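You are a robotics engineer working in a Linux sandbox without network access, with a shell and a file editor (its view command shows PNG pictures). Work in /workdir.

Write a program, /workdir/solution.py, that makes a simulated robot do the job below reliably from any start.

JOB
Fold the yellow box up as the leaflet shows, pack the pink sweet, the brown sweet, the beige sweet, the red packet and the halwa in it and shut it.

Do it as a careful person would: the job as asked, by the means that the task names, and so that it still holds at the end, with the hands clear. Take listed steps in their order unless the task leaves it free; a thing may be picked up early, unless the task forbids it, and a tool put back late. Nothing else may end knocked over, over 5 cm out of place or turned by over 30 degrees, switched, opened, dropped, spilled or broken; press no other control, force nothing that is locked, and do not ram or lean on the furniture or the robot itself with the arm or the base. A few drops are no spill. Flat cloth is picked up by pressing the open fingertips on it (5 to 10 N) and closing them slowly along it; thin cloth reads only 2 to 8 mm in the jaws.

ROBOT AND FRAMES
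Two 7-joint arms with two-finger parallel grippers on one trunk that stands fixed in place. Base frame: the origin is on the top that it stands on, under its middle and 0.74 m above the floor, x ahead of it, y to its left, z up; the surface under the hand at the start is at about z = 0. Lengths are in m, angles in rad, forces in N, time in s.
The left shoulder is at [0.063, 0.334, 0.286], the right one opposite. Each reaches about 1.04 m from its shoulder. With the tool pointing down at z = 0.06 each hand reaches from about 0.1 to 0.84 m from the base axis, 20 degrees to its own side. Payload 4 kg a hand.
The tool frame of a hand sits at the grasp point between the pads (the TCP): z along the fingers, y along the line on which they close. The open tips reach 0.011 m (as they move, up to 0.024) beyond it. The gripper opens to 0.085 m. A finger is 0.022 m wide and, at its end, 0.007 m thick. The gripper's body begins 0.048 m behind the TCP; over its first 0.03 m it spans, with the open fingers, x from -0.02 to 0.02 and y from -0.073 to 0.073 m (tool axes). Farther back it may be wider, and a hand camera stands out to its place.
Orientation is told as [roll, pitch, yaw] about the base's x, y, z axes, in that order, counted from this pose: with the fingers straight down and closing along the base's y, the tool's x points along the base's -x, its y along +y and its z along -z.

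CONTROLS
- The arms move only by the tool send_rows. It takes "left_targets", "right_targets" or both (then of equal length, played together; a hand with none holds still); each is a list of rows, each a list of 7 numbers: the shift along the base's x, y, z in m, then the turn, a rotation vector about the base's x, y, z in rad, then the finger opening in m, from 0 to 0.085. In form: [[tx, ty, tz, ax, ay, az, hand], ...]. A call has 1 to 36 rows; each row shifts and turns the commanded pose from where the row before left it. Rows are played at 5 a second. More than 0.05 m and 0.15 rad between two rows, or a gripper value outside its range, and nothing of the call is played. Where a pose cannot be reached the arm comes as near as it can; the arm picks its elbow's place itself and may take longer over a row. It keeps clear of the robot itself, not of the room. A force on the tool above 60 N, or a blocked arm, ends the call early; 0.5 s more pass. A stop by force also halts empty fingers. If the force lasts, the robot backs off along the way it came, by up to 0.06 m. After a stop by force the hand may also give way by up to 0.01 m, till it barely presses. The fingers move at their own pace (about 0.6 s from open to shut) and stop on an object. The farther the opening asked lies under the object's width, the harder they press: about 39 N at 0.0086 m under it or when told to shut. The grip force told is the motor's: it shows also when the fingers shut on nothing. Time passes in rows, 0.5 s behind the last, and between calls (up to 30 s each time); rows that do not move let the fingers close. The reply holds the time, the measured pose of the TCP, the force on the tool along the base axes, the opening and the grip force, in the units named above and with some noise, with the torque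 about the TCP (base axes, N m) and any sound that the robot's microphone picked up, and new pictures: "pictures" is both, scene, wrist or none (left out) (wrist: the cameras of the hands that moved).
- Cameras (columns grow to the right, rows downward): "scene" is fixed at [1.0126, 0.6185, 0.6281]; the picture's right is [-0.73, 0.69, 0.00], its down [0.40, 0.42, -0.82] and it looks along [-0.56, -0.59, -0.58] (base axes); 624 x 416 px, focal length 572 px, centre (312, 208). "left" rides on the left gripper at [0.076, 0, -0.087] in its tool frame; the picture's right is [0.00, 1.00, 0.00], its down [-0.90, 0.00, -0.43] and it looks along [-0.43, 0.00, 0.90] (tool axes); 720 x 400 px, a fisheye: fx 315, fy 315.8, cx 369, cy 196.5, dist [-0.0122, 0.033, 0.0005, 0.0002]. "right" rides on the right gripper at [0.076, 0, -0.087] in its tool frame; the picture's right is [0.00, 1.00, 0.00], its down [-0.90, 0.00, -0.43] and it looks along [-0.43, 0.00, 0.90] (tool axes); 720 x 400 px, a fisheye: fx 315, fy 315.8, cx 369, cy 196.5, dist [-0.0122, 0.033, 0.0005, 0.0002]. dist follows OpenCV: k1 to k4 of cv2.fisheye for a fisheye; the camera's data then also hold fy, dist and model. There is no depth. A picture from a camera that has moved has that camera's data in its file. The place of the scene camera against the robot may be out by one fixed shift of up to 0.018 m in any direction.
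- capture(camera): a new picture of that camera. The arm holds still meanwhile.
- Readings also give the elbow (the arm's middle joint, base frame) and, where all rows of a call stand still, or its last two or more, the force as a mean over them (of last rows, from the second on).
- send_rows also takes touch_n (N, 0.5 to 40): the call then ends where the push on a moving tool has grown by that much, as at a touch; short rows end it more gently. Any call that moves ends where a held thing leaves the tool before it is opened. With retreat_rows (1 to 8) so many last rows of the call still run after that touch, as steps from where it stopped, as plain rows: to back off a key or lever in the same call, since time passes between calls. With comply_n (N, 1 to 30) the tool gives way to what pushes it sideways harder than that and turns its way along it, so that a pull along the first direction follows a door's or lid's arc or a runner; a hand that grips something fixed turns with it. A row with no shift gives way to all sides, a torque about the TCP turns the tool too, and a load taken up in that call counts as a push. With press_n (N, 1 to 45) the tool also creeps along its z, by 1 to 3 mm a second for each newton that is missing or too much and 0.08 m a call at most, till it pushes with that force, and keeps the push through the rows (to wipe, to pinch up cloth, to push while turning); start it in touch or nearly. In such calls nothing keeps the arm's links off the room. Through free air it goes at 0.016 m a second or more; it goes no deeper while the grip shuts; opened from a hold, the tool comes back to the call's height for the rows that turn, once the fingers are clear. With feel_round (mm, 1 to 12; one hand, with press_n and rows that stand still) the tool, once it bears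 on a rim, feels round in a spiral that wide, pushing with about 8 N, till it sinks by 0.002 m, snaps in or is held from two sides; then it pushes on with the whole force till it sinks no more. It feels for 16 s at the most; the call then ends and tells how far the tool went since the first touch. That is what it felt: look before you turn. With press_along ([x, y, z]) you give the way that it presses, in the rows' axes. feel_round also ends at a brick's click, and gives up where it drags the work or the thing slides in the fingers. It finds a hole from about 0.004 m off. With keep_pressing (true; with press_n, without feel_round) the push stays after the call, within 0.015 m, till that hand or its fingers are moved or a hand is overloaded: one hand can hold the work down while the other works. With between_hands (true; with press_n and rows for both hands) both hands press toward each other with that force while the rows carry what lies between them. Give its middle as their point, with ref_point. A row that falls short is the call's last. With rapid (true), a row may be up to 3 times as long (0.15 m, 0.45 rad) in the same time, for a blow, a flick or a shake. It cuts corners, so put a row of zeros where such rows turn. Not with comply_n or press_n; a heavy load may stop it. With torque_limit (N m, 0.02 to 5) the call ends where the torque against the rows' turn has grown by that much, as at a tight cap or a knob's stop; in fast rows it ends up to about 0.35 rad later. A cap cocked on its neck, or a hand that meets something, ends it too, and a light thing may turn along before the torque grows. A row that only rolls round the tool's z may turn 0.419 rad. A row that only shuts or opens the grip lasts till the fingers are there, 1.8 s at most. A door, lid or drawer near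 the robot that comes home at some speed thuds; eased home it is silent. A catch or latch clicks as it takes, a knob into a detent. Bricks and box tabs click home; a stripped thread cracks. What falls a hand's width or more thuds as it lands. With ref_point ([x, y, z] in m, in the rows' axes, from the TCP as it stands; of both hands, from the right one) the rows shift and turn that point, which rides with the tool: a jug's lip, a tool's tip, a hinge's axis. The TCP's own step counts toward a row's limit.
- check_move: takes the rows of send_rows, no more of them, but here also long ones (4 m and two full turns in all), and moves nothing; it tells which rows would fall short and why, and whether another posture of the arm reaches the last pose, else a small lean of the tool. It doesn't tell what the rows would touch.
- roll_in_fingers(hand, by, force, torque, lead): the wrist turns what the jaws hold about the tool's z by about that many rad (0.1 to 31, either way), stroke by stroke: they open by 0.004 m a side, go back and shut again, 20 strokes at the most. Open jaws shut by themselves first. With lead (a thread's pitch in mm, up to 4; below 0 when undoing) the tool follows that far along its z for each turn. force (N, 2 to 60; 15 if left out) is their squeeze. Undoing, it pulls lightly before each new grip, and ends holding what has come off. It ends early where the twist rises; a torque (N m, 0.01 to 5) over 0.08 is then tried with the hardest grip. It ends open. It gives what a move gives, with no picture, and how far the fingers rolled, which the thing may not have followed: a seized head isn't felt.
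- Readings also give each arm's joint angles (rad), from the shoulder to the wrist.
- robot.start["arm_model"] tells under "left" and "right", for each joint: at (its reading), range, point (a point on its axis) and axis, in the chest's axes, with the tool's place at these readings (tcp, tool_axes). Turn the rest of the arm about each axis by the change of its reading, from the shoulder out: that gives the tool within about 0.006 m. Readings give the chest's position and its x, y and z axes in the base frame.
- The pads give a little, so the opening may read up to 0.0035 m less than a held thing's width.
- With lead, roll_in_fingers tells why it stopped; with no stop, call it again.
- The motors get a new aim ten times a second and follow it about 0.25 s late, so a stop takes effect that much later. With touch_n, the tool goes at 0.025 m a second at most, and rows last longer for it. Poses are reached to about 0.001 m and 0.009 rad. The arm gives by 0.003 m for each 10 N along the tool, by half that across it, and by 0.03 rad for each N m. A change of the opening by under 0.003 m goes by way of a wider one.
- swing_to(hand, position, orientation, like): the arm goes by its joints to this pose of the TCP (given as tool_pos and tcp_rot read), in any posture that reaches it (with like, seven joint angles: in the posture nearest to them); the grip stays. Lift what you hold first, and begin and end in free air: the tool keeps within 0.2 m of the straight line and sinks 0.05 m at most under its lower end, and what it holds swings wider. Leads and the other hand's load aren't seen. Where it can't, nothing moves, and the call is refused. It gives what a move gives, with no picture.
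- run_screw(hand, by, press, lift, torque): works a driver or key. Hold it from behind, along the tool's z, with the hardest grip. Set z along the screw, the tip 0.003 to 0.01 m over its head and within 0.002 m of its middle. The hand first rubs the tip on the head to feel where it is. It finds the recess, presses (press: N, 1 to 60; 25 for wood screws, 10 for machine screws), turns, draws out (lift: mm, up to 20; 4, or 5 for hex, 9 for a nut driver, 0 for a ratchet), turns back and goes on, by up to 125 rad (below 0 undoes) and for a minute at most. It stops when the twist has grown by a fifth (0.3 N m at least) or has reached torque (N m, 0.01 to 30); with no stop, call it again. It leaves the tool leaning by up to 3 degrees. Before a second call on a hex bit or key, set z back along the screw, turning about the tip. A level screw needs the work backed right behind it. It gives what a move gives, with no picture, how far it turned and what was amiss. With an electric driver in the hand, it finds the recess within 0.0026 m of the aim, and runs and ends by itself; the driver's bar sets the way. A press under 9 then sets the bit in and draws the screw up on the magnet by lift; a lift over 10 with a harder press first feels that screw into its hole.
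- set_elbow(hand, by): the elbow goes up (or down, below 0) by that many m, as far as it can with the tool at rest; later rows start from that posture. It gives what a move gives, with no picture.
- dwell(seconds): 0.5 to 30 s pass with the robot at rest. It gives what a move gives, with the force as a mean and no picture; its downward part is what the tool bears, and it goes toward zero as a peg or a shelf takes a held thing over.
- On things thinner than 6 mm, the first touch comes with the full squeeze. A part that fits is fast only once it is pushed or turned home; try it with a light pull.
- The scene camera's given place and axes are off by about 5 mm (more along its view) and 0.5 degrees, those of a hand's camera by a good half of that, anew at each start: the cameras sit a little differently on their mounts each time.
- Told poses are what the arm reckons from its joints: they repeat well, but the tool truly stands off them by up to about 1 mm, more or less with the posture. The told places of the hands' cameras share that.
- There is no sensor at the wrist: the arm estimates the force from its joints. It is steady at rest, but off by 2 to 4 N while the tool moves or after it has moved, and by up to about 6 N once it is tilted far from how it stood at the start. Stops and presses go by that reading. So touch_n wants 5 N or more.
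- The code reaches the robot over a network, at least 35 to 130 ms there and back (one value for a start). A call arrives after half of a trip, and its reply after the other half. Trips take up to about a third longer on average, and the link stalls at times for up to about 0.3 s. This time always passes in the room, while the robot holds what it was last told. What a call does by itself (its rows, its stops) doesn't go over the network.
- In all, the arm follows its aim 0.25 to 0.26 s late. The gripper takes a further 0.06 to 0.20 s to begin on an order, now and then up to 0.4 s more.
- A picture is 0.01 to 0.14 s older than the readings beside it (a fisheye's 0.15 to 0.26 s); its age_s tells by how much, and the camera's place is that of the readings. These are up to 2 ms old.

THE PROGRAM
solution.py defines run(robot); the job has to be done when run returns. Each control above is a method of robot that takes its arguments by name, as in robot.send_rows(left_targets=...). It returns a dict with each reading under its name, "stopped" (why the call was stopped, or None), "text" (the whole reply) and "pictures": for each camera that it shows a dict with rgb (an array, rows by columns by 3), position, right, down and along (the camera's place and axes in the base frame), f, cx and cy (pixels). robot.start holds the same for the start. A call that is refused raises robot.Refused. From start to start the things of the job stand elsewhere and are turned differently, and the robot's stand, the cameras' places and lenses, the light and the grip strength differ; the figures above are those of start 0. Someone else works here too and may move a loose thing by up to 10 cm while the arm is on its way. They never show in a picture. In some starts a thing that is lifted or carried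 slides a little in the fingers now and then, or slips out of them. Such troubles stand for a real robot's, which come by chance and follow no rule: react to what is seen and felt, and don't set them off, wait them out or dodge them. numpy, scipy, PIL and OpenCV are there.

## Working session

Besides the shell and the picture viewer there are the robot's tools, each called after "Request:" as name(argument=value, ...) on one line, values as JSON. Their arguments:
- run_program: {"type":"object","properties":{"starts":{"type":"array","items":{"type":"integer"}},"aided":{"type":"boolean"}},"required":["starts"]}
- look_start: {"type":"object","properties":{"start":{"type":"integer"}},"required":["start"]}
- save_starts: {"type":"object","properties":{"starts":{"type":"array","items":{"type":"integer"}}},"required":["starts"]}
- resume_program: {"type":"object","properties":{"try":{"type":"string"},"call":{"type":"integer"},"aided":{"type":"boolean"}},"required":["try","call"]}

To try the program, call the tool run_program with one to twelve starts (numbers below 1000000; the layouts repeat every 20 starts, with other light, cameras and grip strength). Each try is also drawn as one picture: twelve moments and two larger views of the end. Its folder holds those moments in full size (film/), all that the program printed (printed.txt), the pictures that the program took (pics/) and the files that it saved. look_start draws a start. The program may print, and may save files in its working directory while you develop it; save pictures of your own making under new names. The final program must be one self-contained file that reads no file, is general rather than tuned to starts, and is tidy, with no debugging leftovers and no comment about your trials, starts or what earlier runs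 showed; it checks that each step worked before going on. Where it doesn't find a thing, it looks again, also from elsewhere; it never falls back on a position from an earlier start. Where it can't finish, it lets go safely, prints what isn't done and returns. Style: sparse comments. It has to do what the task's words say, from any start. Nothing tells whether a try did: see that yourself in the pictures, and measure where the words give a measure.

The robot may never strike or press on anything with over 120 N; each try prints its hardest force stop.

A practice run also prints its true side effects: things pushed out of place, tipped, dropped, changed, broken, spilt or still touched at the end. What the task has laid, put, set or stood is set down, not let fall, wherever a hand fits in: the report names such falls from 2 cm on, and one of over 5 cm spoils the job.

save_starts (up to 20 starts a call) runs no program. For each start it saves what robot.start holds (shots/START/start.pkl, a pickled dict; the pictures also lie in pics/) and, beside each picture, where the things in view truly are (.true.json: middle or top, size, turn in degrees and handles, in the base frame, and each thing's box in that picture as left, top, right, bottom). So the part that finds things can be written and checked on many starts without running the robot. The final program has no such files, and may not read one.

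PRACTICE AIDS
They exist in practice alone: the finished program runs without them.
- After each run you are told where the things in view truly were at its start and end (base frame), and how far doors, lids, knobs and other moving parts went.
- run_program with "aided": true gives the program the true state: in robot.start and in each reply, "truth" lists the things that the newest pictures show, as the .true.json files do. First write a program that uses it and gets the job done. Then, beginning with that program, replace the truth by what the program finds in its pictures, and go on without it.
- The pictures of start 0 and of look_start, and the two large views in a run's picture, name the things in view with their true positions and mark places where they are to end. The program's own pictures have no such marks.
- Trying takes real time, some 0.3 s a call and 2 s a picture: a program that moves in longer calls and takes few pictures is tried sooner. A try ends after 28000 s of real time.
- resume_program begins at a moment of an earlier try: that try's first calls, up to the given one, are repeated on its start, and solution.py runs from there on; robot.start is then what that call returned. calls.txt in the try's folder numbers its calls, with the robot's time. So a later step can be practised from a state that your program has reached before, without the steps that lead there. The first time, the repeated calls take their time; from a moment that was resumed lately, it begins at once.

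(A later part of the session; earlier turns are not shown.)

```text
truly, at the start (base frame, m): yellow box middle [0.582, -0.095, 0.002], turned -164.0 degrees; sweet middle [0.449, 0.192, 0.014], turned 82.0 degrees; yellow box inside top [0.583, -0.097, 0.003], turned -164.0 degrees; sweet middle [0.462, 0.286, 0.014], turned 82.0 degrees; sweet middle [0.476, 0.38, 0.013], turned 82.0 degrees; red packet middle [0.55, 0.321, 0.014], turned 82.0 degrees; halwa middle [0.536, 0.222, 0.015], turned -8.0 degrees; yellow box right front ear middle [0.436, -0.026, 0.002], turned to -0.0 degrees (shut 90.0, open 0.0); sweet box leaflet middle [0.275, -0.198, 0.133], turned 88.0 degrees; yellow box right side middle [0.466, -0.129, 0.002], turned to 0.0 degrees (shut 90.0, open 0.0); yellow box inner wall middle [0.537, 0.059, 0.002], turned to 0.0 degrees (shut 90.0, open 0.0); yellow box wall top middle [0.545, 0.033, 0.002], turned to -0.0 degrees (shut 90.0, open 0.0); yellow box front wall middle [0.552, 0.007, 0.002], turned to -0.0 degrees (shut 90.0, open 0.0); sweet tray middle [0.503, 0.277, 0.005], turned -8.0 degrees; yellow box right back ear middle [0.496, -0.23, 0.002], turned to 0.0 degrees (shut 90.0, open 0.0); yellow box left front ear middle [0.667, 0.042, 0.002], turned to -0.0 degrees (shut 90.0, open 0.0)
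truly, at the end (base frame, m): yellow box inside top [0.575, -0.044, 0.003], turned 179.0 degrees; yellow box wall top middle [0.576, 0.036, 0.05], turned to 83.5 degrees (shut 90.0, open 0.0); yellow box front wall middle [0.576, 0.039, 0.026], turned to 89.5 degrees (shut 90.0, open 0.0); yellow box lid flap middle [0.575, 0.029, 0.028], turned to 87.6 degrees (shut 90.0, open 0.0); yellow box inner wall middle [0.575, 0.032, 0.027], turned to 96.6 degrees (shut 90.0, open 0.0); yellow box lid middle [0.575, -0.048, 0.049], turned to 91.4 degrees (shut 90.0, open 0.0); yellow box back wall middle [0.574, -0.125, 0.026], turned to 89.3 degrees (shut 90.0, open 0.0); yellow box left back ear middle [0.644, -0.122, 0.026], turned to 89.5 degrees (shut 90.0, open 0.0); yellow box right side middle [0.478, -0.042, 0.026], turned to 89.2 degrees (shut 90.0, open 0.0); yellow box left lid wing middle [0.664, -0.046, 0.03], turned to 98.9 degrees (shut 90.0, open 0.0); yellow box left side middle [0.671, -0.044, 0.026], turned to 89.2 degrees (shut 90.0, open 0.0); sweet tray middle [0.503, 0.277, 0.005], turned -8.0 degrees; sweet box leaflet middle [0.275, -0.198, 0.133], turned 88.0 degrees
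truly, parts that move: yellow box right front ear turns from 90 (shut) to 0 (open) degrees: -0 at the start, -59.5 to 144.1 on the way, 89.6 at the end; yellow box right side turns from 90 (shut) to 0 (open) degrees: 0 at the start, 0 to 155 on the way, 89.2 at the end; yellow box inner wall turns from 90 (shut) to 0 (open) degrees: 0 at the start, -0.4 to 144 on the way, 96.6 at the end; yellow box wall top turns from 90 (shut) to 0 (open) degrees: -0 at the start, -0 to 90.6 on the way, 83.5 at the end; yellow box front wall turns from 90 (shut) to 0 (open) degrees: -0 at the start, -0.3 to 91.7 on the way, 89.5 at the end; yellow box right back ear turns from 90 (shut) to 0 (open) degrees: 0 at the start, -59.5 to 145.2 on the way, 89.5 at the end; yellow box left front ear turns from 90 (shut) to 0 (open) degrees: -0 at the start, -54.4 to 142.3 on the way, 89.6 at the end; yellow box back wall turns from 90 (shut) to 0 (open) degrees: -0 at the start, -0.1 to 90.5 on the way, 89.3 at the end
The box is folded, packed and shut.

start 156: the program ran to its end; ended at 696 s after 298 calls; force stops 0; side effects: none; picture: runs/060_start156/film.png
truly, at the start (base frame, m): yellow box middle [0.567, -0.145, 0.002], turned -153.0 degrees; sweet middle [0.357, 0.188, 0.014], turned 91.0 degrees; yellow box inside top [0.568, -0.147, 0.003], turned -153.0 degrees; sweet middle [0.355, 0.283, 0.014], turned 91.0 degrees; sweet middle [0.352, 0.378, 0.013], turned 91.0 degrees; red packet middle [0.436, 0.331, 0.014], turned 91.0 degrees; halwa middle [0.438, 0.231, 0.015], turned 1.0 degrees; yellow box right front ear middle [0.411, -0.103, 0.002], turned to -0.0 degrees (shut 90.0, open 0.0); sweet box leaflet middle [0.274, -0.142, 0.133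], turned 99.0 degrees; yellow box wall top middle [0.508, -0.026, 0.002], turned to -0.0 degrees (shut 90.0, open 0.0); yellow box front wall middle [0.52, -0.051, 0.002], turned to -0.0 degrees (shut 90.0, open 0.0); yellow box inner wall middle [0.496, -0.002, 0.002], turned to -0.0 degrees (shut 90.0, open 0.0); sweet tray middle [0.397, 0.281, 0.005], turned 1.0 degrees; yellow box right side middle [0.459, -0.199, 0.002], turned to 0.0 degrees (shut 90.0, open 0.0); yellow box left front ear middle [0.627, 0.005, 0.002], turned to -0.0 degrees (shut 90.0, open 0.0); yellow box left side middle [0.675, -0.091, 0.002], turned to 0.0 degrees (shut 90.0, open 0.0)
truly, at the end (base frame, m): yellow box inside top [0.575, -0.046, 0.003], turned -180.0 degrees; yellow box wall top middle [0.575, 0.035, 0.05], turned to 83.0 degrees (shut 90.0, open 0.0); yellow box front wall middle [0.575, 0.038, 0.026], turned to 89.5 degrees (shut 90.0, open 0.0); yellow box inner wall middle [0.575, 0.031, 0.027], turned to 97.2 degrees (shut 90.0, open 0.0); yellow box lid flap middle [0.575, 0.028, 0.026], turned to 87.6 degrees (shut 90.0, open 0.0); yellow box lid middle [0.575, -0.049, 0.048], turned to 91.3 degrees (shut 90.0, open 0.0); yellow box back wall middle [0.575, -0.125, 0.026], turned to 90.0 degrees (shut 90.0, open 0.0); yellow box left back ear middle [0.645, -0.122, 0.026], turned to 89.6 degrees (shut 90.0, open 0.0); yellow box right side middle [0.478, -0.044, 0.026], turned to 89.3 degrees (shut 90.0, open 0.0); yellow box left lid wing middle [0.664, -0.046, 0.03], turned to 99.0 degrees (shut 90.0, open 0.0); yellow box left side middle [0.672, -0.044, 0.026], turned to 89.3 degrees (shut 90.0, open 0.0); sweet box leaflet middle [0.274, -0.142, 0.133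], turned 99.0 degrees; sweet tray middle [0.397, 0.281, 0.005], turned 1.0 degrees
truly, parts that move: yellow box right front ear turns from 90 (shut) to 0 (open) degrees: -0 at the start, -64.6 to 146.6 on the way, 89.6 at the end; yellow box wall top turns from 90 (shut) to 0 (open) degrees: -0 at the start, -0 to 90.7 on the way, 83 at the end; yellow box front wall turns from 90 (shut) to 0 (open) degrees: -0 at the start, -0.3 to 90.8 on the way, 89.5 at the end; yellow box inner wall turns from 90 (shut) to 0 (open) degrees: -0 at the start, -0.4 to 145.7 on the way, 97.2 at the end; yellow box right side turns from 90 (shut) to 0 (open) degrees: 0 at the start, 0 to 156.5 on the way, 89.3 at the end; yellow box left front ear turns from 90 (shut) to 0 (open) degrees: -0 at the start, -68 to 145.8 on the way, 89.6 at the end; yellow box left side turns from 90 (shut) to 0 (open) degrees: 0 at the start, 0 to 157.8 on the way, 89.3 at the end; yellow box right back ear turns from 90 (shut) to 0 (open) degrees: 0 at the start, -64.5 to 146.7 on the way, 89.6 at the end
The box is folded, packed and shut.

start 157: the program ran to its end; ended at 649 s after 276 calls; force stops 0; side effects: none; picture: runs/060_start157/film.png
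truly, at the start (base frame, m): yellow box middle [0.597, -0.001, 0.002], turned 173.0 degrees; sweet middle [0.47, 0.512, 0.014], turned -27.0 degrees; yellow box inside top [0.597, -0.003, 0.003], turned 173.0 degrees; sweet middle [0.555, 0.469, 0.014], turned -27.0 degrees; sweet middle [0.64, 0.426, 0.013], turned -27.0 degrees; red packet middle [0.56, 0.375, 0.014], turned -27.0 degrees; halwa middle [0.47, 0.42, 0.015], turned -117.0 degrees; sweet box leaflet middle [0.263, 0.019, 0.133], turned 86.0 degrees; yellow box right side middle [0.478, 0.014, 0.002], turned to 0.0 degrees (shut 90.0, open 0.0); yellow box right back ear middle [0.465, -0.091, 0.002], turned to 0.0 degrees (shut 90.0, open 0.0); yellow box right front ear middle [0.491, 0.12, 0.002], turned to -0.0 degrees (shut 90.0, open 0.0); yellow box right lid wing middle [0.462, -0.195, 0.002], turned to 0.0 degrees (shut 90.0, open 0.0); sweet tray middle [0.533, 0.433, 0.005], turned -117.0 degrees; yellow box back wall middle [0.584, -0.106, 0.002], turned to -0.0 degrees (shut 90.0, open 0.0); yellow box front wall middle [0.61, 0.104, 0.002], turned to -0.0 degrees (shut 90.0, open 0.0); yellow box wall top middle [0.614, 0.131, 0.002], turned to -0.0 degrees (shut 90.0, open 0.0)
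truly, at the end (base frame, m): yellow box inside top [0.575, -0.05, 0.003], turned 180.0 degrees; yellow box wall top middle [0.576, 0.03, 0.05], turned to 84.9 degrees (shut 90.0, open 0.0); yellow box front wall middle [0.576, 0.034, 0.026], turned to 89.4 degrees (shut 90.0, open 0.0); yellow box inner wall middle [0.576, 0.027, 0.027], turned to 94.6 degrees (shut 90.0, open 0.0); yellow box lid flap middle [0.576, 0.023, 0.027], turned to 86.6 degrees (shut 90.0, open 0.0); yellow box back wall middle [0.575, -0.13, 0.026], turned to 88.3 degrees (shut 90.0, open 0.0); yellow box lid middle [0.575, -0.054, 0.048], turned to 92.9 degrees (shut 90.0, open 0.0); yellow box left back ear middle [0.645, -0.127, 0.026], turned to 89.5 degrees (shut 90.0, open 0.0); yellow box right side middle [0.479, -0.048, 0.026], turned to 89.3 degrees (shut 90.0, open 0.0); yellow box left lid wing middle [0.665, -0.052, 0.03], turned to 98.3 degrees (shut 90.0, open 0.0); yellow box left side middle [0.672, -0.049, 0.026], turned to 89.3 degrees (shut 90.0, open 0.0); sweet box leaflet middle [0.263, 0.019, 0.133], turned 86.0 degrees; sweet tray middle [0.533, 0.433, 0.005], turned -117.0 degrees
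truly, parts that move: yellow box right side turns from 90 (shut) to 0 (open) degrees: 0 at the start, 0 to 157.1 on the way, 89.3 at the end; yellow box right back ear turns from 90 (shut) to 0 (open) degrees: 0 at the start, -66.5 to 145.1 on the way, 89.5 at the end; yellow box right front ear turns from 90 (shut) to 0 (open) degrees: -0 at the start, -66.5 to 145.3 on the way, 89.6 at the end; yellow box right lid wing turns from 90 (shut) to 0 (open) degrees: 0 at the start, 0 to 163.6 on the way, 96 at the end; yellow box back wall turns from 90 (shut) to 0 (open) degrees: -0 at the start, -0.2 to 90.5 on the way, 88.3 at the end; yellow box front wall turns from 90 (shut) to 0 (open) degrees: -0 at the start, -0.3 to 90.7 on the way, 89.4 at the end; yellow box wall top turns from 90 (shut) to 0 (open) degrees: -0 at the start, -0 to 91.8 on the way, 84.9 at the end; yellow box lid turns from 90 (shut) to 0 (open) degrees: 0 at the start, -0.2 to 92.9 on the way, 92.9 at the end
The box is folded, packed and shut.

start 158: the program ran to its end; ended at 644 s after 272 calls; force stops 0; side effects: none; picture: runs/060_start158/film.png
truly, at the start (base frame, m): yellow box middle [0.568, -0.037, 0.002], turned -157.0 degrees; sweet middle [0.434, 0.412, 0.014], turned -60.0 degrees; yellow box inside top [0.568, -0.038, 0.003], turned -157.0 degrees; sweet middle [0.482, 0.33, 0.014], turned -60.0 degrees; sweet middle [0.53, 0.248, 0.013], turned -60.0 degrees; red packet middle [0.435, 0.248, 0.014], turned -60.0 degrees; halwa middle [0.384, 0.334, 0.015], turned -150.0 degrees; sweet box leaflet middle [0.284, -0.15, 0.133], turned 98.0 degrees; sweet tray middle [0.444, 0.311, 0.005], turned -150.0 degrees; yellow box right front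 ear middle [0.414, 0.014, 0.002], turned to -0.0 degrees (shut 90.0, open 0.0); yellow box right side middle [0.457, -0.084, 0.002], turned to 0.0 degrees (shut 90.0, open 0.0); yellow box front wall middle [0.526, 0.06, 0.002], turned to -0.0 degrees (shut 90.0, open 0.0); yellow box wall top middle [0.515, 0.086, 0.002], turned to -0.0 degrees (shut 90.0, open 0.0); yellow box inner wall middle [0.504, 0.11, 0.002], turned to -0.0 degrees (shut 90.0, open 0.0); yellow box right back ear middle [0.498, -0.181, 0.002], turned to 0.0 degrees (shut 90.0, open 0.0); yellow box back wall middle [0.609, -0.134, 0.002], turned to -0.0 degrees (shut 90.0, open 0.0)
truly, at the end (base frame, m): yellow box inside top [0.577, -0.045, 0.003], turned 180.0 degrees; yellow box wall top middle [0.577, 0.035, 0.05], turned to 83.4 degrees (shut 90.0, open 0.0); yellow box front wall middle [0.577, 0.039, 0.026], turned to 89.5 degrees (shut 90.0, open 0.0); yellow box inner wall middle [0.577, 0.032, 0.027], turned to 96.2 degrees (shut 90.0, open 0.0); yellow box lid flap middle [0.577, 0.028, 0.027], turned to 87.5 degrees (shut 90.0, open 0.0); yellow box lid middle [0.577, -0.049, 0.048], turned to 92.0 degrees (shut 90.0, open 0.0); yellow box back wall middle [0.577, -0.125, 0.026], turned to 89.1 degrees (shut 90.0, open 0.0); yellow box left back ear middle [0.647, -0.122, 0.026], turned to 89.5 degrees (shut 90.0, open 0.0); yellow box right side middle [0.48, -0.043, 0.026], turned to 89.3 degrees (shut 90.0, open 0.0); yellow box left lid wing middle [0.667, -0.046, 0.03], turned to 96.9 degrees (shut 90.0, open 0.0); yellow box left side middle [0.674, -0.043, 0.026], turned to 89.3 degrees (shut 90.0, open 0.0); sweet box leaflet middle [0.284, -0.15, 0.133], turned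 98.0 degrees; sweet tray middle [0.444, 0.311, 0.005], turned -150.0 degrees
truly, parts that move: yellow box right front ear turns from 90 (shut) to 0 (open) degrees: -0 at the start, -57.8 to 142.6 on the way, 89.6 at the end; yellow box right side turns from 90 (shut) to 0 (open) degrees: 0 at the start, 0 to 154.4 on the way, 89.3 at the end; yellow box front wall turns from 90 (shut) to 0 (open) degrees: -0 at the start, -0.3 to 91.8 on the way, 89.5 at the end; yellow box wall top turns from 90 (shut) to 0 (open) degrees: -0 at the start, -0 to 90.5 on the way, 83.4 at the end; yellow box inner wall turns from 90 (shut) to 0 (open) degrees: -0 at the start, -0.3 to 145.3 on the way, 96.2 at the end; yellow box right back ear turns from 90 (shut) to 0 (open) degrees: 0 at the start, -57.7 to 146.4 on the way, 89.5 at the end; yellow box back wall turns from 90 (shut) to 0 (open) degrees: -0 at the start, -0.8 to 90.5 on the way, 89.1 at the end; yellow box right lid wing turns from 90 (shut) to 0 (open) degrees: 0 at the start, 0 to 163.2 on the way, 95.8 at the end
The box is folded, packed and shut.

start 159: the program ran to its end; ended at 650 s after 275 calls; force stops 0; side effects: none; picture: runs/060_start159/film.png
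truly, at the start (base frame, m): yellow box middle [0.608, -0.094, 0.002], turned 174.0 degrees; sweet middle [0.351, 0.197, 0.014], turned 72.0 degrees; yellow box inside top [0.608, -0.095, 0.003], turned 174.0 degrees; sweet middle [0.38, 0.287, 0.014], turned 72.0 degrees; sweet middle [0.41, 0.377, 0.013], turned 72.0 degrees; red packet middle [0.473, 0.306, 0.014], turned 72.0 degrees; halwa middle [0.442, 0.211, 0.015], turned -18.0 degrees; sweet box leaflet middle [0.263, -0.184, 0.133], turned 99.0 degrees; yellow box right front ear middle [0.5, 0.026, 0.002], turned to -0.0 degrees (shut 90.0, open 0.0); yellow box right side middle [0.488, -0.081, 0.002], turned to 0.0 degrees (shut 90.0, open 0.0); yellow box right back ear middle [0.477, -0.185, 0.002], turned to 0.0 degrees (shut 90.0, open 0.0); yellow box front wall middle [0.62, 0.011, 0.002], turned to -0.0 degrees (shut 90.0, open 0.0); yellow box wall top middle [0.623, 0.039, 0.002], turned to -0.0 degrees (shut 90.0, open 0.0); yellow box inner wall middle [0.626, 0.065, 0.002], turned to 0.0 degrees (shut 90.0, open 0.0); sweet tray middle [0.419, 0.271, 0.005], turned -18.0 degrees; yellow box back wall middle [0.597, -0.199, 0.002], turned to -0.0 degrees (shut 90.0, open 0.0)
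truly, at the end (base frame, m): yellow box inside top [0.579, -0.045, 0.003], turned -178.0 degrees; yellow box wall top middle [0.576, 0.035, 0.05], turned to 84.2 degrees (shut 90.0, open 0.0); yellow box front wall middle [0.576, 0.038, 0.026], turned to 89.4 degrees (shut 90.0, open 0.0); yellow box inner wall middle [0.577, 0.031, 0.027], turned to 94.9 degrees (shut 90.0, open 0.0); yellow box lid flap middle [0.577, 0.026, 0.026], turned to 85.9 degrees (shut 90.0, open 0.0); yellow box lid middle [0.579, -0.051, 0.048], turned to 93.8 degrees (shut 90.0, open 0.0); yellow box back wall middle [0.582, -0.126, 0.026], turned to 87.5 degrees (shut 90.0, open 0.0); yellow box right side middle [0.482, -0.047, 0.026], turned to 89.4 degrees (shut 90.0, open 0.0); yellow box left lid wing middle [0.669, -0.045, 0.029], turned to 95.5 degrees (shut 90.0, open 0.0); yellow box left side middle [0.676, -0.041, 0.026], turned to 89.4 degrees (shut 90.0, open 0.0); sweet tray middle [0.419, 0.271, 0.005], turned -18.0 degrees; sweet box leaflet middle [0.263, -0.184, 0.133], turned 99.0 degrees
truly, parts that move: yellow box right front ear turns from 90 (shut) to 0 (open) degrees: -0 at the start, -57.4 to 143.5 on the way, 89.6 at the end; yellow box right side turns from 90 (shut) to 0 (open) degrees: 0 at the start, 0 to 154.3 on the way, 89.4 at the end; yellow box right back ear turns from 90 (shut) to 0 (open) degrees: 0 at the start, -57.4 to 140.3 on the way, 89.5 at the end; yellow box front wall turns from 90 (shut) to 0 (open) degrees: -0 at the start, -0.3 to 90.6 on the way, 89.4 at the end; yellow box wall top turns from 90 (shut) to 0 (open) degrees: -0 at the start, -0 to 91.3 on the way, 84.2 at the end; yellow box inner wall turns from 90 (shut) to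 0 (open) degrees: 0 at the start, -0.6 to 146.4 on the way, 94.9 at the end; yellow box back wall turns from 90 (shut) to 0 (open) degrees: -0 at the start, -0.3 to 90.5 on the way, 87.5 at the end; yellow box right lid wing turns from 90 (shut) to 0 (open) degrees: 0 at the start, 0 to 164.4 on the way, 96.5 at the end
The box is folded, packed and shut.
```

```bash
cd /workdir && cat t_end.py | head -40; cat t_pk2.py | head -50; python3 t_end.py v/end.png '060_*'; ls runs/060_start150 runs/060_start150/film
```

```text
import sys,glob,json,cv2,numpy as np
tiles=[]
for d in sorted(sum([glob.glob('runs/'+p) for p in sys.argv[2:]],[])):
    P=sorted(glob.glob(d+'/pics/*_left.png'))
    # last picture with the camera on the +y side (packing attitude), and the very last one
    pack=[p for p in P if abs(json.load(open(p[:-4]+'.json'))['right'][0])>0.9][-1]
    a=cv2.imread(pack)[40:330,190:550]; b=cv2.resize(cv2.imread(P[-1])[:, 60:640],None,fx=290/400,fy=290/400)
    t=np.hstack([a,b[:290,:420]]); cv2.putText(t,d[5:],(5,18),0,0.6,(255,255,255),2); tiles.append(t)
if len(tiles)%2: tiles.append(tiles[0]*0)
cv2.imwrite(sys.argv[1],np.vstack([np.hstack(tiles[i:i+2]) for i in range(0,len(tiles),2)]))
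# packing pictures of several tries, small, one band each
import sys,glob,json,cv2,numpy as np
bands=[]
for pat in sys.argv[2:]:
    d=glob.glob('runs/'+pat)[0]
    P=sorted(glob.glob(d+'/pics/*_left.png')); J=[json.load(open(p[:-4]+'.json')) for p in P]
    i=[k for k,j in enumerate(J) if k>8 and j['position'][2]>0.35][0]
    print(pat,'fold pictures',i,'right',len(glob.glob(d+'/pics/*_right.png')),'rest',len(P)-i)
    tiles=[]
    for p,j in list(zip(P,J))[i:]:
        t=cv2.resize(cv2.imread(p)[:,130:610],(180,150),interpolation=cv2.INTER_AREA)
        cv2.putText(t,d[-3:]+':'+p.split('/')[-1][:3],(3,12),0,0.42,(255,255,255),1); tiles.append(t)
    while len(tiles)%10: tiles.append(tiles[0]*0)
    bands+=[np.hstack(tiles[k:k+10]) for k in range(0,len(tiles),10)]
cv2.imwrite(sys.argv[1],np.vstack(bands))
runs/060_start150:
calls.txt
film
film.png
pics
printed.txt
solution.py

runs/060_start150/film:
00_0s.png
01_21s.png
02_53s.png
03_85s.png
04_116s.png
05_153s.png
06_214s.png
07_268s.png
08_334s.png
09_419s.png
10_523s.png
11_622s.png
```

View /workdir/v/end.png

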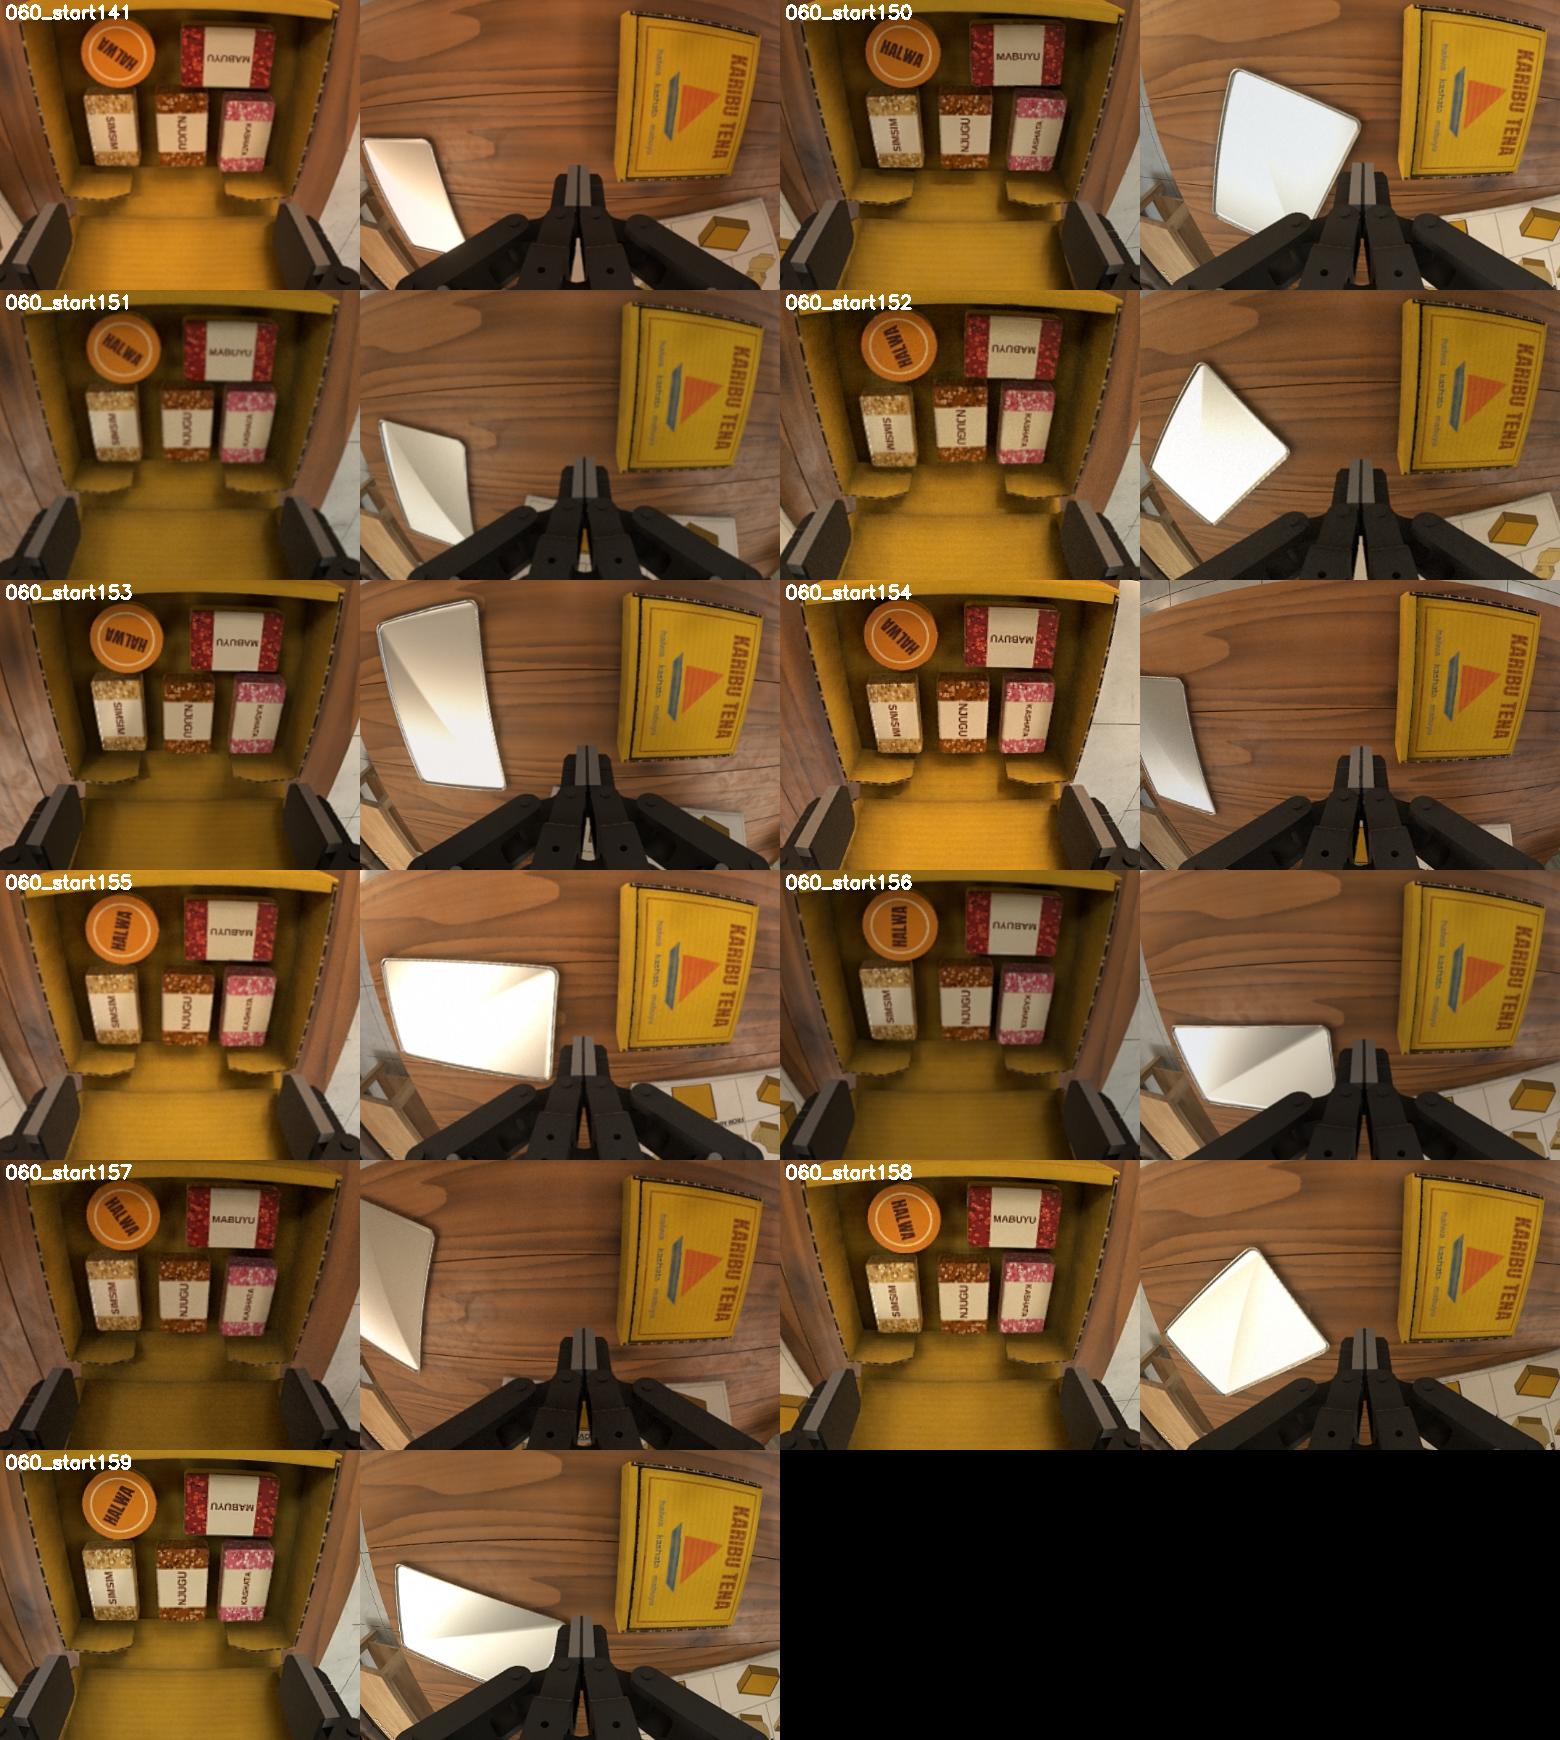

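```bash
cd /workdir && python3 t_pk2.py v/pk.png 060_start141 060_start152 060_start153 060_start156; for s in 150 151 154 155 157 158 159; do python3 t_pk2.py v/pk_tmp.png 060_start$s; done; head -5 runs/060_start156/calls.txt; cat runs/060_start156/printed.txt | tail -5
```

```text
060_start141 fold pictures 15 right 12 rest 33
060_start152 fold pictures 15 right 12 rest 29
060_start153 fold pictures 16 right 12 rest 25
060_start156 fold pictures 18 right 16 rest 25
060_start150 fold pictures 14 right 11 rest 25
060_start151 fold pictures 14 right 11 rest 26
060_start154 fold pictures 15 right 12 rest 27
060_start155 fold pictures 14 right 11 rest 25
060_start157 fold pictures 15 right 12 rest 26
060_start158 fold pictures 14 right 11 rest 26
060_start159 fold pictures 14 right 11 rest 28
1 5.6 s send_rows
2 9.3 s swing_to
3 9.4 s capture
4 13.9 s send_rows
5 14.0 s capture
The box is folded, packed and shut.
```

View /workdir/v/pk.png

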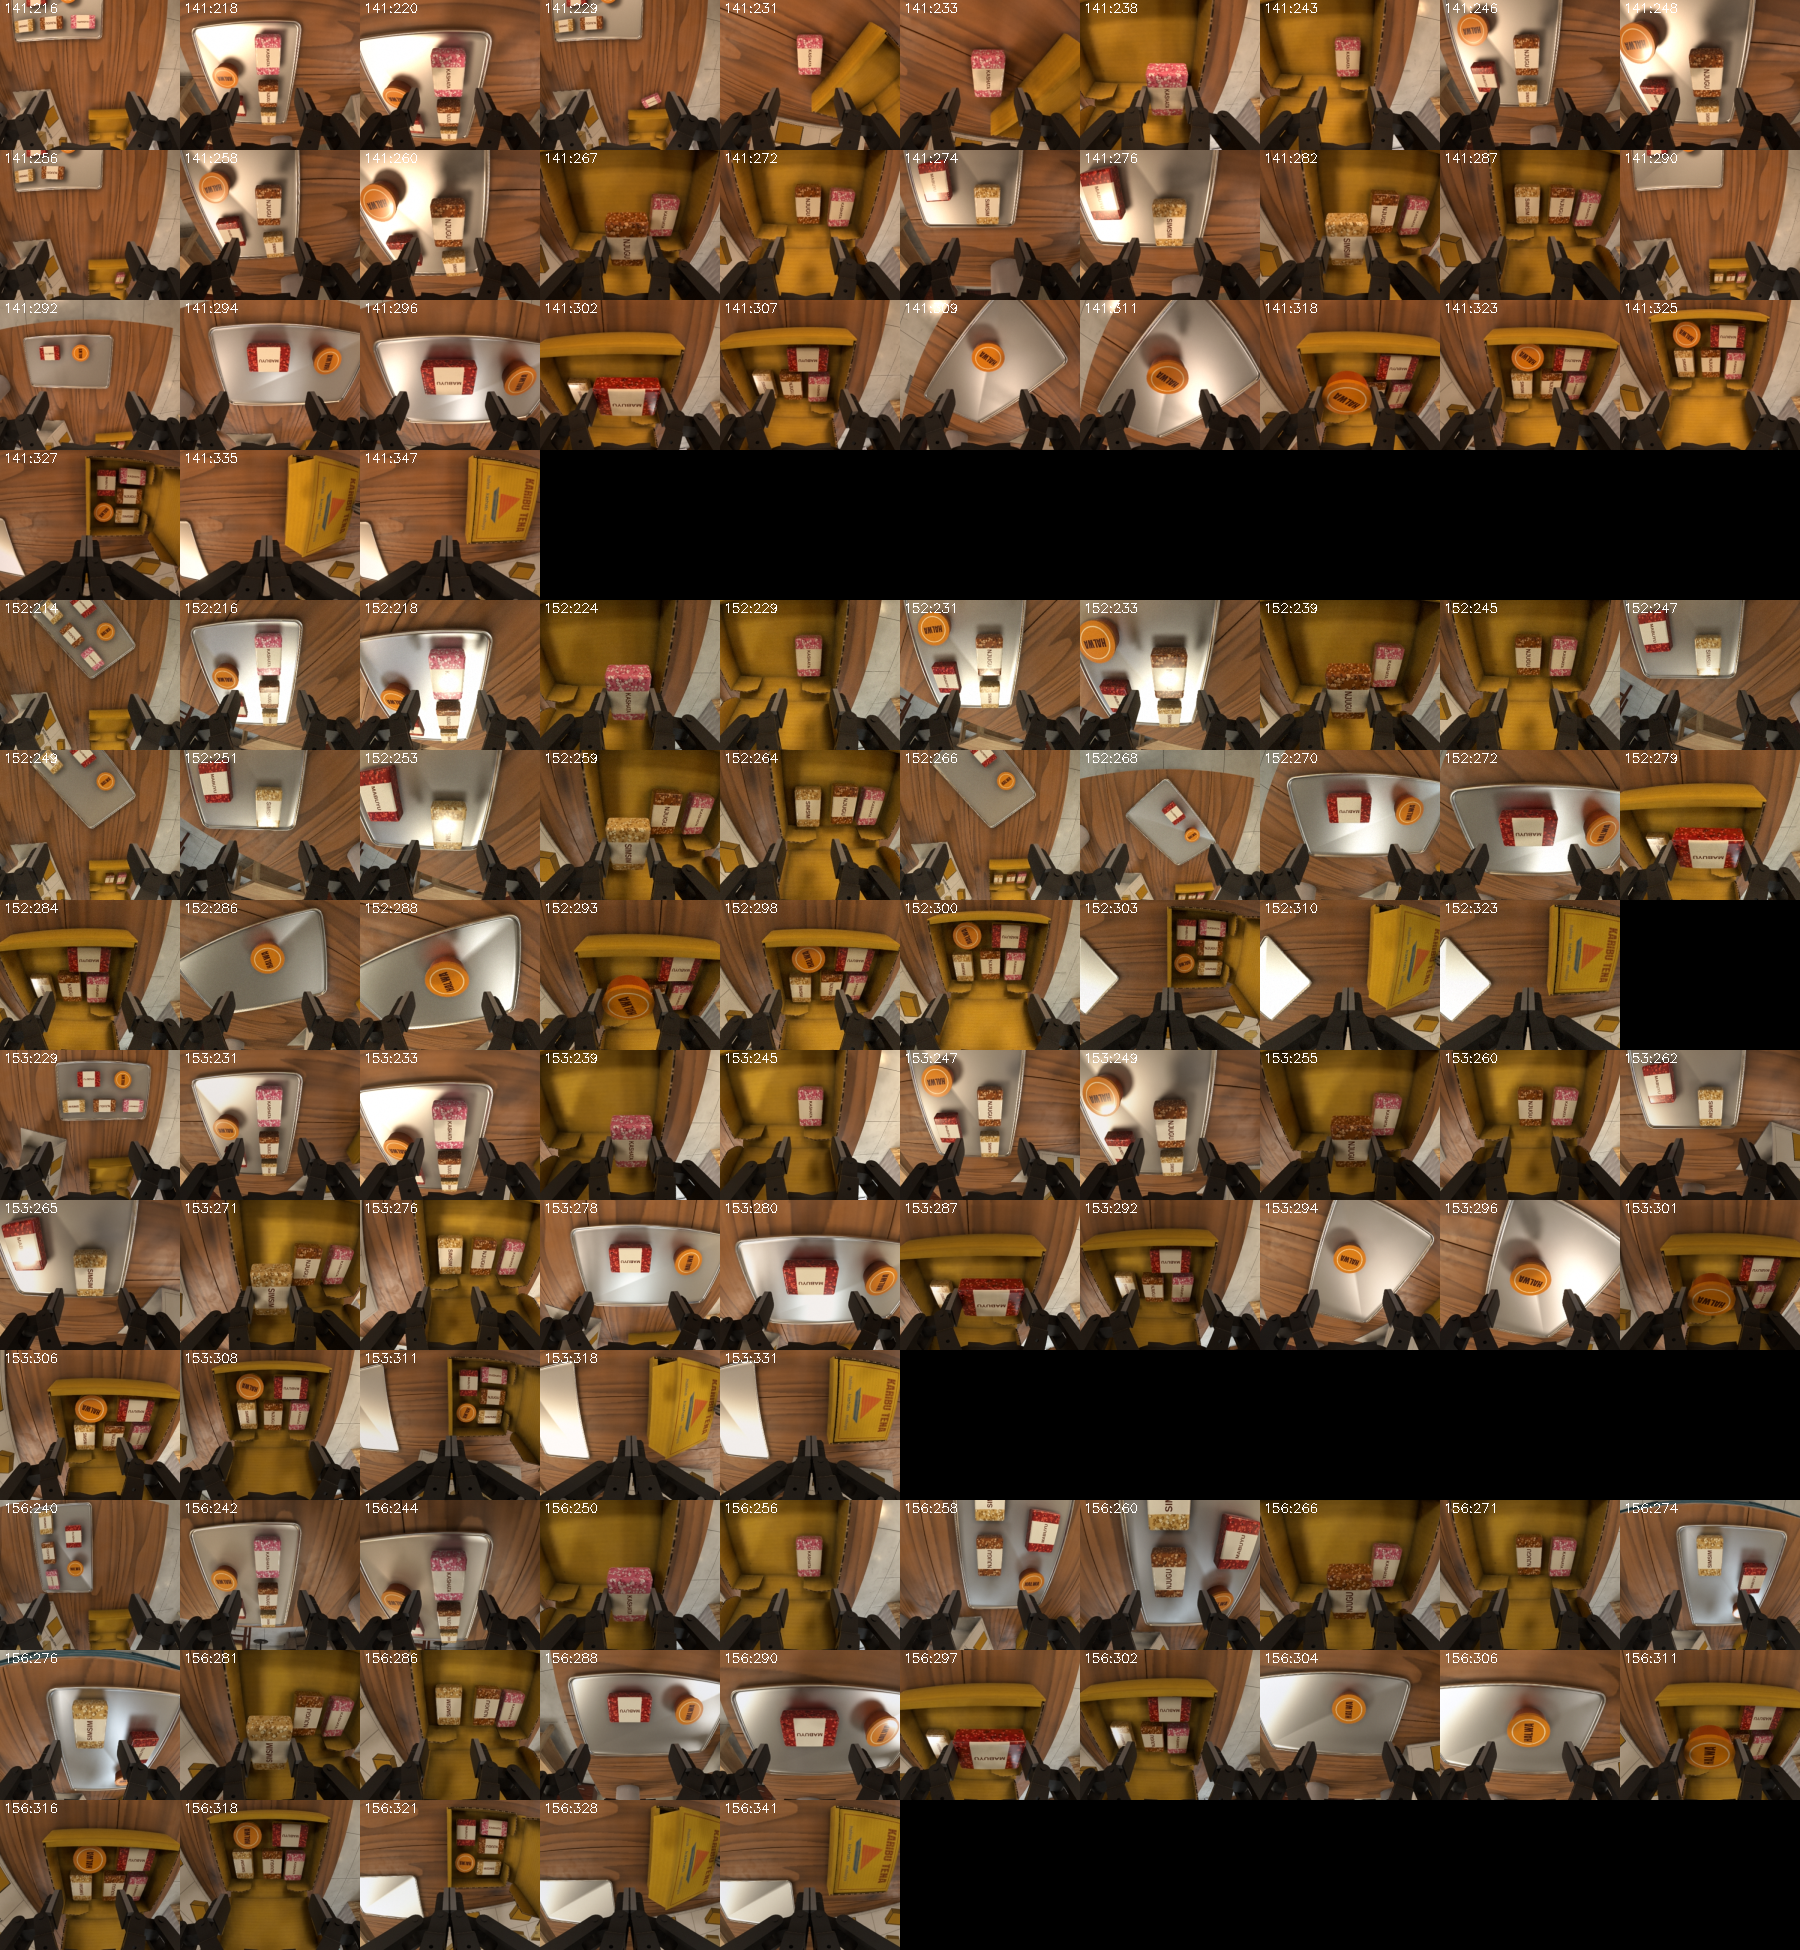

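```bash
cd /workdir && sed -n 1080,1325p solution.py
```

```text
            arms.go('left', lower(160, 0, 0.02))
        arms.go('left', lower(177, 0, 0.02), lower(180, 0, 0.001), step=0.004)
        arms.robot.dwell(seconds=2)
        away = [lower(160, 0, 0.001), box.tool([0, 0.13, 0.13], ALONG)]
        if arms.width('left') > 0.008:
            away = [lower(slope, 0, 0.07) for slope in (170, 170, 135)] + [box.tool([0, 0.13, 0.2], ALONG)]
        arms.move(0.012, left=away, right=back_off(box) if ajar else None)
        arms.robot.dwell(seconds=5)
        box.angle.update({'back wall': 45, 'lid': 47})
        inspect(arms, eyes, box, 'left', 0.13, {'back wall': 89, 'lid': 90, 'flap': 88})
        if slope_of(box) > 176.5 - attempt:
            break


OVERVIEWS = [(0.48, 0.3), (0.45, 0.48), (0.55, 0.12), (0.55, -0.02), (0.38, 0.36), (0.58, 0.4), (0.4, 0.62)]
GRIPS = [(0.022, 0), (0.007, 0), (0.007, 0.014), (0.007, -0.014)]
GRIP_HEIGHT, LET_GO_Z, CARRY_Z = 0.0085, 0.028, 0.072


def astride(item, height, opening, along=0.0):
    """The left fingers on both sides of a thing, leaning toward their camera."""
    return in_reach('left', item.tool([0, along, height], attitude(-90, 0, 12), opening))


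class Packer:
    def __init__(self, arms, eyes, box):
        self.arms, self.eyes, self.box, self.seen = arms, eyes, box, {}

    def place(self, name):
        return Frame(*self.box.world([*ITEMS[name].place, 0])[:2], self.box.yaw, CARD)

    def is_in(self, item):
        return bool(np.all(np.abs(self.box.local(item.origin)[:2]) < [0.078, 0.06]))

    def is_placed(self, name):
        item, place = self.seen[name], self.place(name)
        askew = name != 'halwa' and abs(wrap(2 * (item.yaw - place.yaw))) > rad(14)
        return np.all(np.abs(place.local(item.origin)) < 0.006) and not askew

    def facing(self, name, item):
        """Turns a thing's frame so that the wrist keeps clear of the shoulder, or near the box of the lid."""
        out = item.origin - SHOULDER['left']
        best = self.box.yaw if self.box.local(item.origin)[1] < 0.14 else np.arctan2(out[1], out[0]) - rad(70)
        return Frame(*item.origin[:2], best if name == 'halwa' else best + wrap(2 * (item.yaw - best)) / 2, item.origin[2])

    def travel(self, pose):
        """Moves the left hand over the things, and from high up enters under the lid's flap from the front."""
        here, way = self.arms.aim['left'], []
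        height = np.clip(max(pose.tip()[2], here.tip()[2]), CARRY_Z, 0.15)
        if np.linalg.norm((pose.tip() - here.tip())[:2]) > 0.03:
            under_flap = height > 0.11 and self.box.local(pose.tip())[1] < 0
            way = [here.above(height), pose.shifted(self.box.axes @ Y * 0.07) if under_flap else pose.above(height)]
        self.arms.go('left', *[in_reach('left', point) for point in way], pose)

    def look(self):
        self.arms.trim('left')
        return self.eyes.look('left')

    def look_at_box(self):
        sight, before = self.look(), self.box.state()
        self.eyes.follow(self.box, [sight], {}, (None, NEARBY))
        if np.all(np.abs(self.box.state() - before)[:3] < [0.006, 0.006, 0.05]):
            self.box.adopt(before)
        return sight

    def search(self, name):
        for x, y in OVERVIEWS:
            self.travel(in_reach('left', Pose([x, y, 0.28], attitude(-90), 0.085)))
            sight = self.look()
            for other in ITEMS:
                if other not in self.seen:
                    item = spot(sight, other, np.array([x, y, TRAY_Z]), 0.25)
                    if item:
                        self.seen[other] = self.facing(other, item)
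            if name in self.seen:
                return
        raise Failed(f'the {name} is nowhere to be seen')

    def confirm(self, name, view, span, trusted):
        """Looks at a thing again from close by, where glare may hide it; tells whether it lies where it lay."""
        self.travel(view)
        item, sight = self.seen[name], self.look()
        now = spot(sight, name, item.origin, span)
        if now:
            self.seen[name] = now = self.facing(name, now)
            return np.linalg.norm(now.origin - item.origin) < 0.012 and abs(now.yaw - item.yaw) < 0.5
        faint = spot(sight, name, item.origin, 0.006, True, [item.origin[2]])
        if not (trusted or (faint and np.linalg.norm(faint.origin - item.origin) < 0.008)):
            del self.seen[name]
        return name in self.seen

    def holds(self, name, force=1):
        return self.arms.reply['left_grasp_force'] > force and abs(self.arms.width('left') - ITEMS[name].width) < 0.005

    def let_go(self, opening):
        here = self.arms.aim['left']
        opened = Pose(here.tip() - here.axes[:, 2] * tip_length(opening), here.axes, opening)
        self.arms.go('left', opened, opened, opened.shifted(Z * 0.02), in_reach('left', opened.above(0.1)))

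    def crowded_side(self, name):
        """The side (-1 or 1) on which a neighbour leaves no room for a finger, if it is one side only; else 0."""
        lane = np.stack(np.meshgrid(ITEMS[name].width / 2 + np.r_[0.005, 0.02], [-0.012, 0, 0.012], 0), -1).reshape(-1, 3)
        return sum(side for side in (-1, 1) if any(
            np.all(2 * np.abs(item.local(self.seen[name].world(side * lane))[:, :2]) < ITEMS[other][:2], axis=1).any()
            for other, item in self.seen.items() if other != name))

    def draw_clear(self, name, side):
        """Slides a thing away from its neighbour under the shut fingertips."""
        item = self.seen[name]
        top, shift = against(astride(item, ITEMS[name].height, 0), Z), item.axes @ X * -side * 0.022
        firm = pressing('left', top, -5 * Z)
        self.arms.go('left', top.shifted(Z * 0.025), top.shifted(Z * 0.025), top.shifted(Z * 0.01))
        self.arms.go('left', firm, firm, firm.shifted(shift), firm.shifted(shift), top.shifted(shift + Z * 0.01), step=0.005)
        self.seen[name] = Frame(*(item.origin + shift)[:2], item.yaw, item.origin[2])

    def reach_down(self, name, opening, along):
        """Tells whether the fingers got down beside a thing without meeting anything."""
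        self.arms.go('left', astride(self.seen[name], 0.03, opening, along))
        return not self.arms.go('left', astride(self.seen[name], GRIP_HEIGHT, opening, along), step=0.005, touch_n=9)

    def grip(self, name, along):
        """Squeezes till the hold is sure, but too light to leave a dent."""
        for squeeze in (0.0016, 0.0026):
            self.arms.go('left', *[astride(self.seen[name], GRIP_HEIGHT, ITEMS[name].width - squeeze, along)] * 3)
            if self.holds(name, 3.3):
                break
        return self.holds(name)

    def put_in(self, name, along):
        """Carries the thing in, allowing for a slide in the fingers or a moved box; tells whether it stayed in the grip."""
        arms, grip = self.arms, self.arms.aim['left'].opening
        del self.seen[name]
        for attempt in attempts(4, f'the {name} does not go down into its place'):
            place = self.place(name)
            way = in_reach('left', arms.aim['left'].above(CARRY_Z)), astride(place, CARRY_Z - CARD, grip, along)
            stopped = arms.go('left', *way, step=0.03, again=-1)
            if not self.holds(name):
                break
            if stopped:
                continue
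            sight, under = self.look_at_box(), CARRY_Z - GRIP_HEIGHT
            held = spot(sight, name, place.world(Z * (under - CARD)), 0.025, True, [under])
            slid = place.local(held.origin)[1] + 0.002 if held else 0
            along -= slid - np.clip(slid, -0.003, 0.007)
            self.seen[name] = place = self.place(name)
            arms.go('left', astride(place, CARRY_Z - CARD, grip, along), again=-1)
            arms.go('left', astride(place, GRIP_HEIGHT - 0.001, grip, along), step=0.005, touch_n=7 + 3 * attempt, again=-1)
            if not self.holds(name) or arms.pose('left').tip()[2] < LET_GO_Z + 0.007 * attempt:
                break
        kept = self.holds(name)
        self.let_go(ITEMS[name].width + 0.006)
        return kept

    def pack(self, name, set_down=False):
        bumps = regrips = draws = 0
        for attempt in attempts(16, f'the {name} cannot be put in the box'):
            found_again = name not in self.seen and attempt > 0
            if name not in self.seen:
                self.search(name)
            inside = self.is_in(self.seen[name])
            room, along = GRIPS[1 + bumps % 3 if inside else bumps % 4]
            opening = min(0.085, ITEMS[name].width + room)
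            if not self.confirm(name, astride(self.seen[name], 0.096, opening), 0.12, found_again):
                continue
            if (set_down and self.is_placed(name)) or (inside and regrips > 3):
                return
            if not self.confirm(name, astride(self.seen[name], 0.046, opening, along), 0.04, found_again):
                continue
            side = not inside and draws < 2 and self.crowded_side(name)
            if side:
                self.draw_clear(name, side)
                draws += 1
                continue
            down = self.reach_down(name, opening, along)
            if down and self.grip(name, along):
                set_down = self.put_in(name, along)
            else:
                self.let_go(opening)
                if not inside:
                    del self.seen[name]
            bumps += not down
            regrips += inside


def pack_all(arms, eyes, box):
    packer = Packer(arms, eyes, box)
    for name in ITEMS:
        packer.pack(name)
    packer.travel(astride(box, 0.15, 0.085, 0.015))
    sight = packer.look_at_box()
    for name in ITEMS:
        item = spot(sight, name, packer.seen[name].origin, 0.012, True)
        if not (item and packer.is_in(item) and item.origin[2] < 0.01):
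            packer.pack(name, set_down=True)


def get_ready(arms, eyes, box):
    ready, posture = Pose([0.5, 0.2, 0.27], attitude(-90), 0), [0.2, 0.5, 0, 1.5, 0, 1.2, -1.2]
    arms.move(left=[arms.aim['left'].opened(0)], right=[Pose([0.52, -0.2, 0.26], attitude(-180), 0)])
    try:
        arms.swing('left', ready, posture)
    except arms.robot.Refused:
        arms.go('left', Pose([0.5, 0.3, 0.33], attitude(-45), 0))
        arms.swing('left', ready, posture)


def withdraw(arms):
    """Sets down whatever is held, and takes both hands up out of the way."""
    for hand in HANDS:
        arms.resync(hand)
        width = arms.width(hand)
        with suppress(Snagged):
            if arms.reply[hand + '_grasp_force'] > 1 and width > 0.002:
                if width > 0.036:
                    low = arms.aim[hand].shifted(Z * (GRIP_HEIGHT - arms.aim[hand].tip()[2]))
                    arms.go(hand, low, step=0.005, touch_n=7, again=-1)
                arms.go(hand, *[arms.aim[hand].opened(min(0.085, width + 0.015))] * 2)
            arms.go(hand, *arms.rise(hand, 0.2))


def perform(step, arms, eyes, box):
    for _ in attempts(3, 'the hands keep running into something'):
        with suppress(Snagged):
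            return step(arms, eyes, box)
        withdraw(arms)
        arms.go('right', box.tool([0, -0.25, 0.2], ALONG))
        inspect(arms, eyes, box, 'left', 0.08, {panel: box.angle[panel] for panel in ('back wall', 'lid')}, 0.2)


STEPS = [('getting ready', get_ready), ('placing the blank', place_blank), ('raising the sides', raise_sides),
         ('turning the ears in', turn_ears_in), ('rolling the front wall', fold_front), ('sliding the box to the tray', carry),
         ('creasing the lid', crease_lid), ('raising the back wall', raise_back), ('turning the flap in', turn_flap_in),
         ('packing', pack_all), ('shutting the lid', shut)]


def run(robot):
    arms, eyes, box = Arms(robot), Eyes(robot), Box()
    for i, (_, step) in enumerate(STEPS):
        try:
            perform(step, arms, eyes, box)
        except (Failed, Snagged, robot.Refused) as trouble:
            print(f'Stopped: {trouble}. Not done:', ', '.join(name for name, _ in STEPS[i:]))
            break
    else:
        print('The box is folded, packed and shut.')
    withdraw(arms)
```

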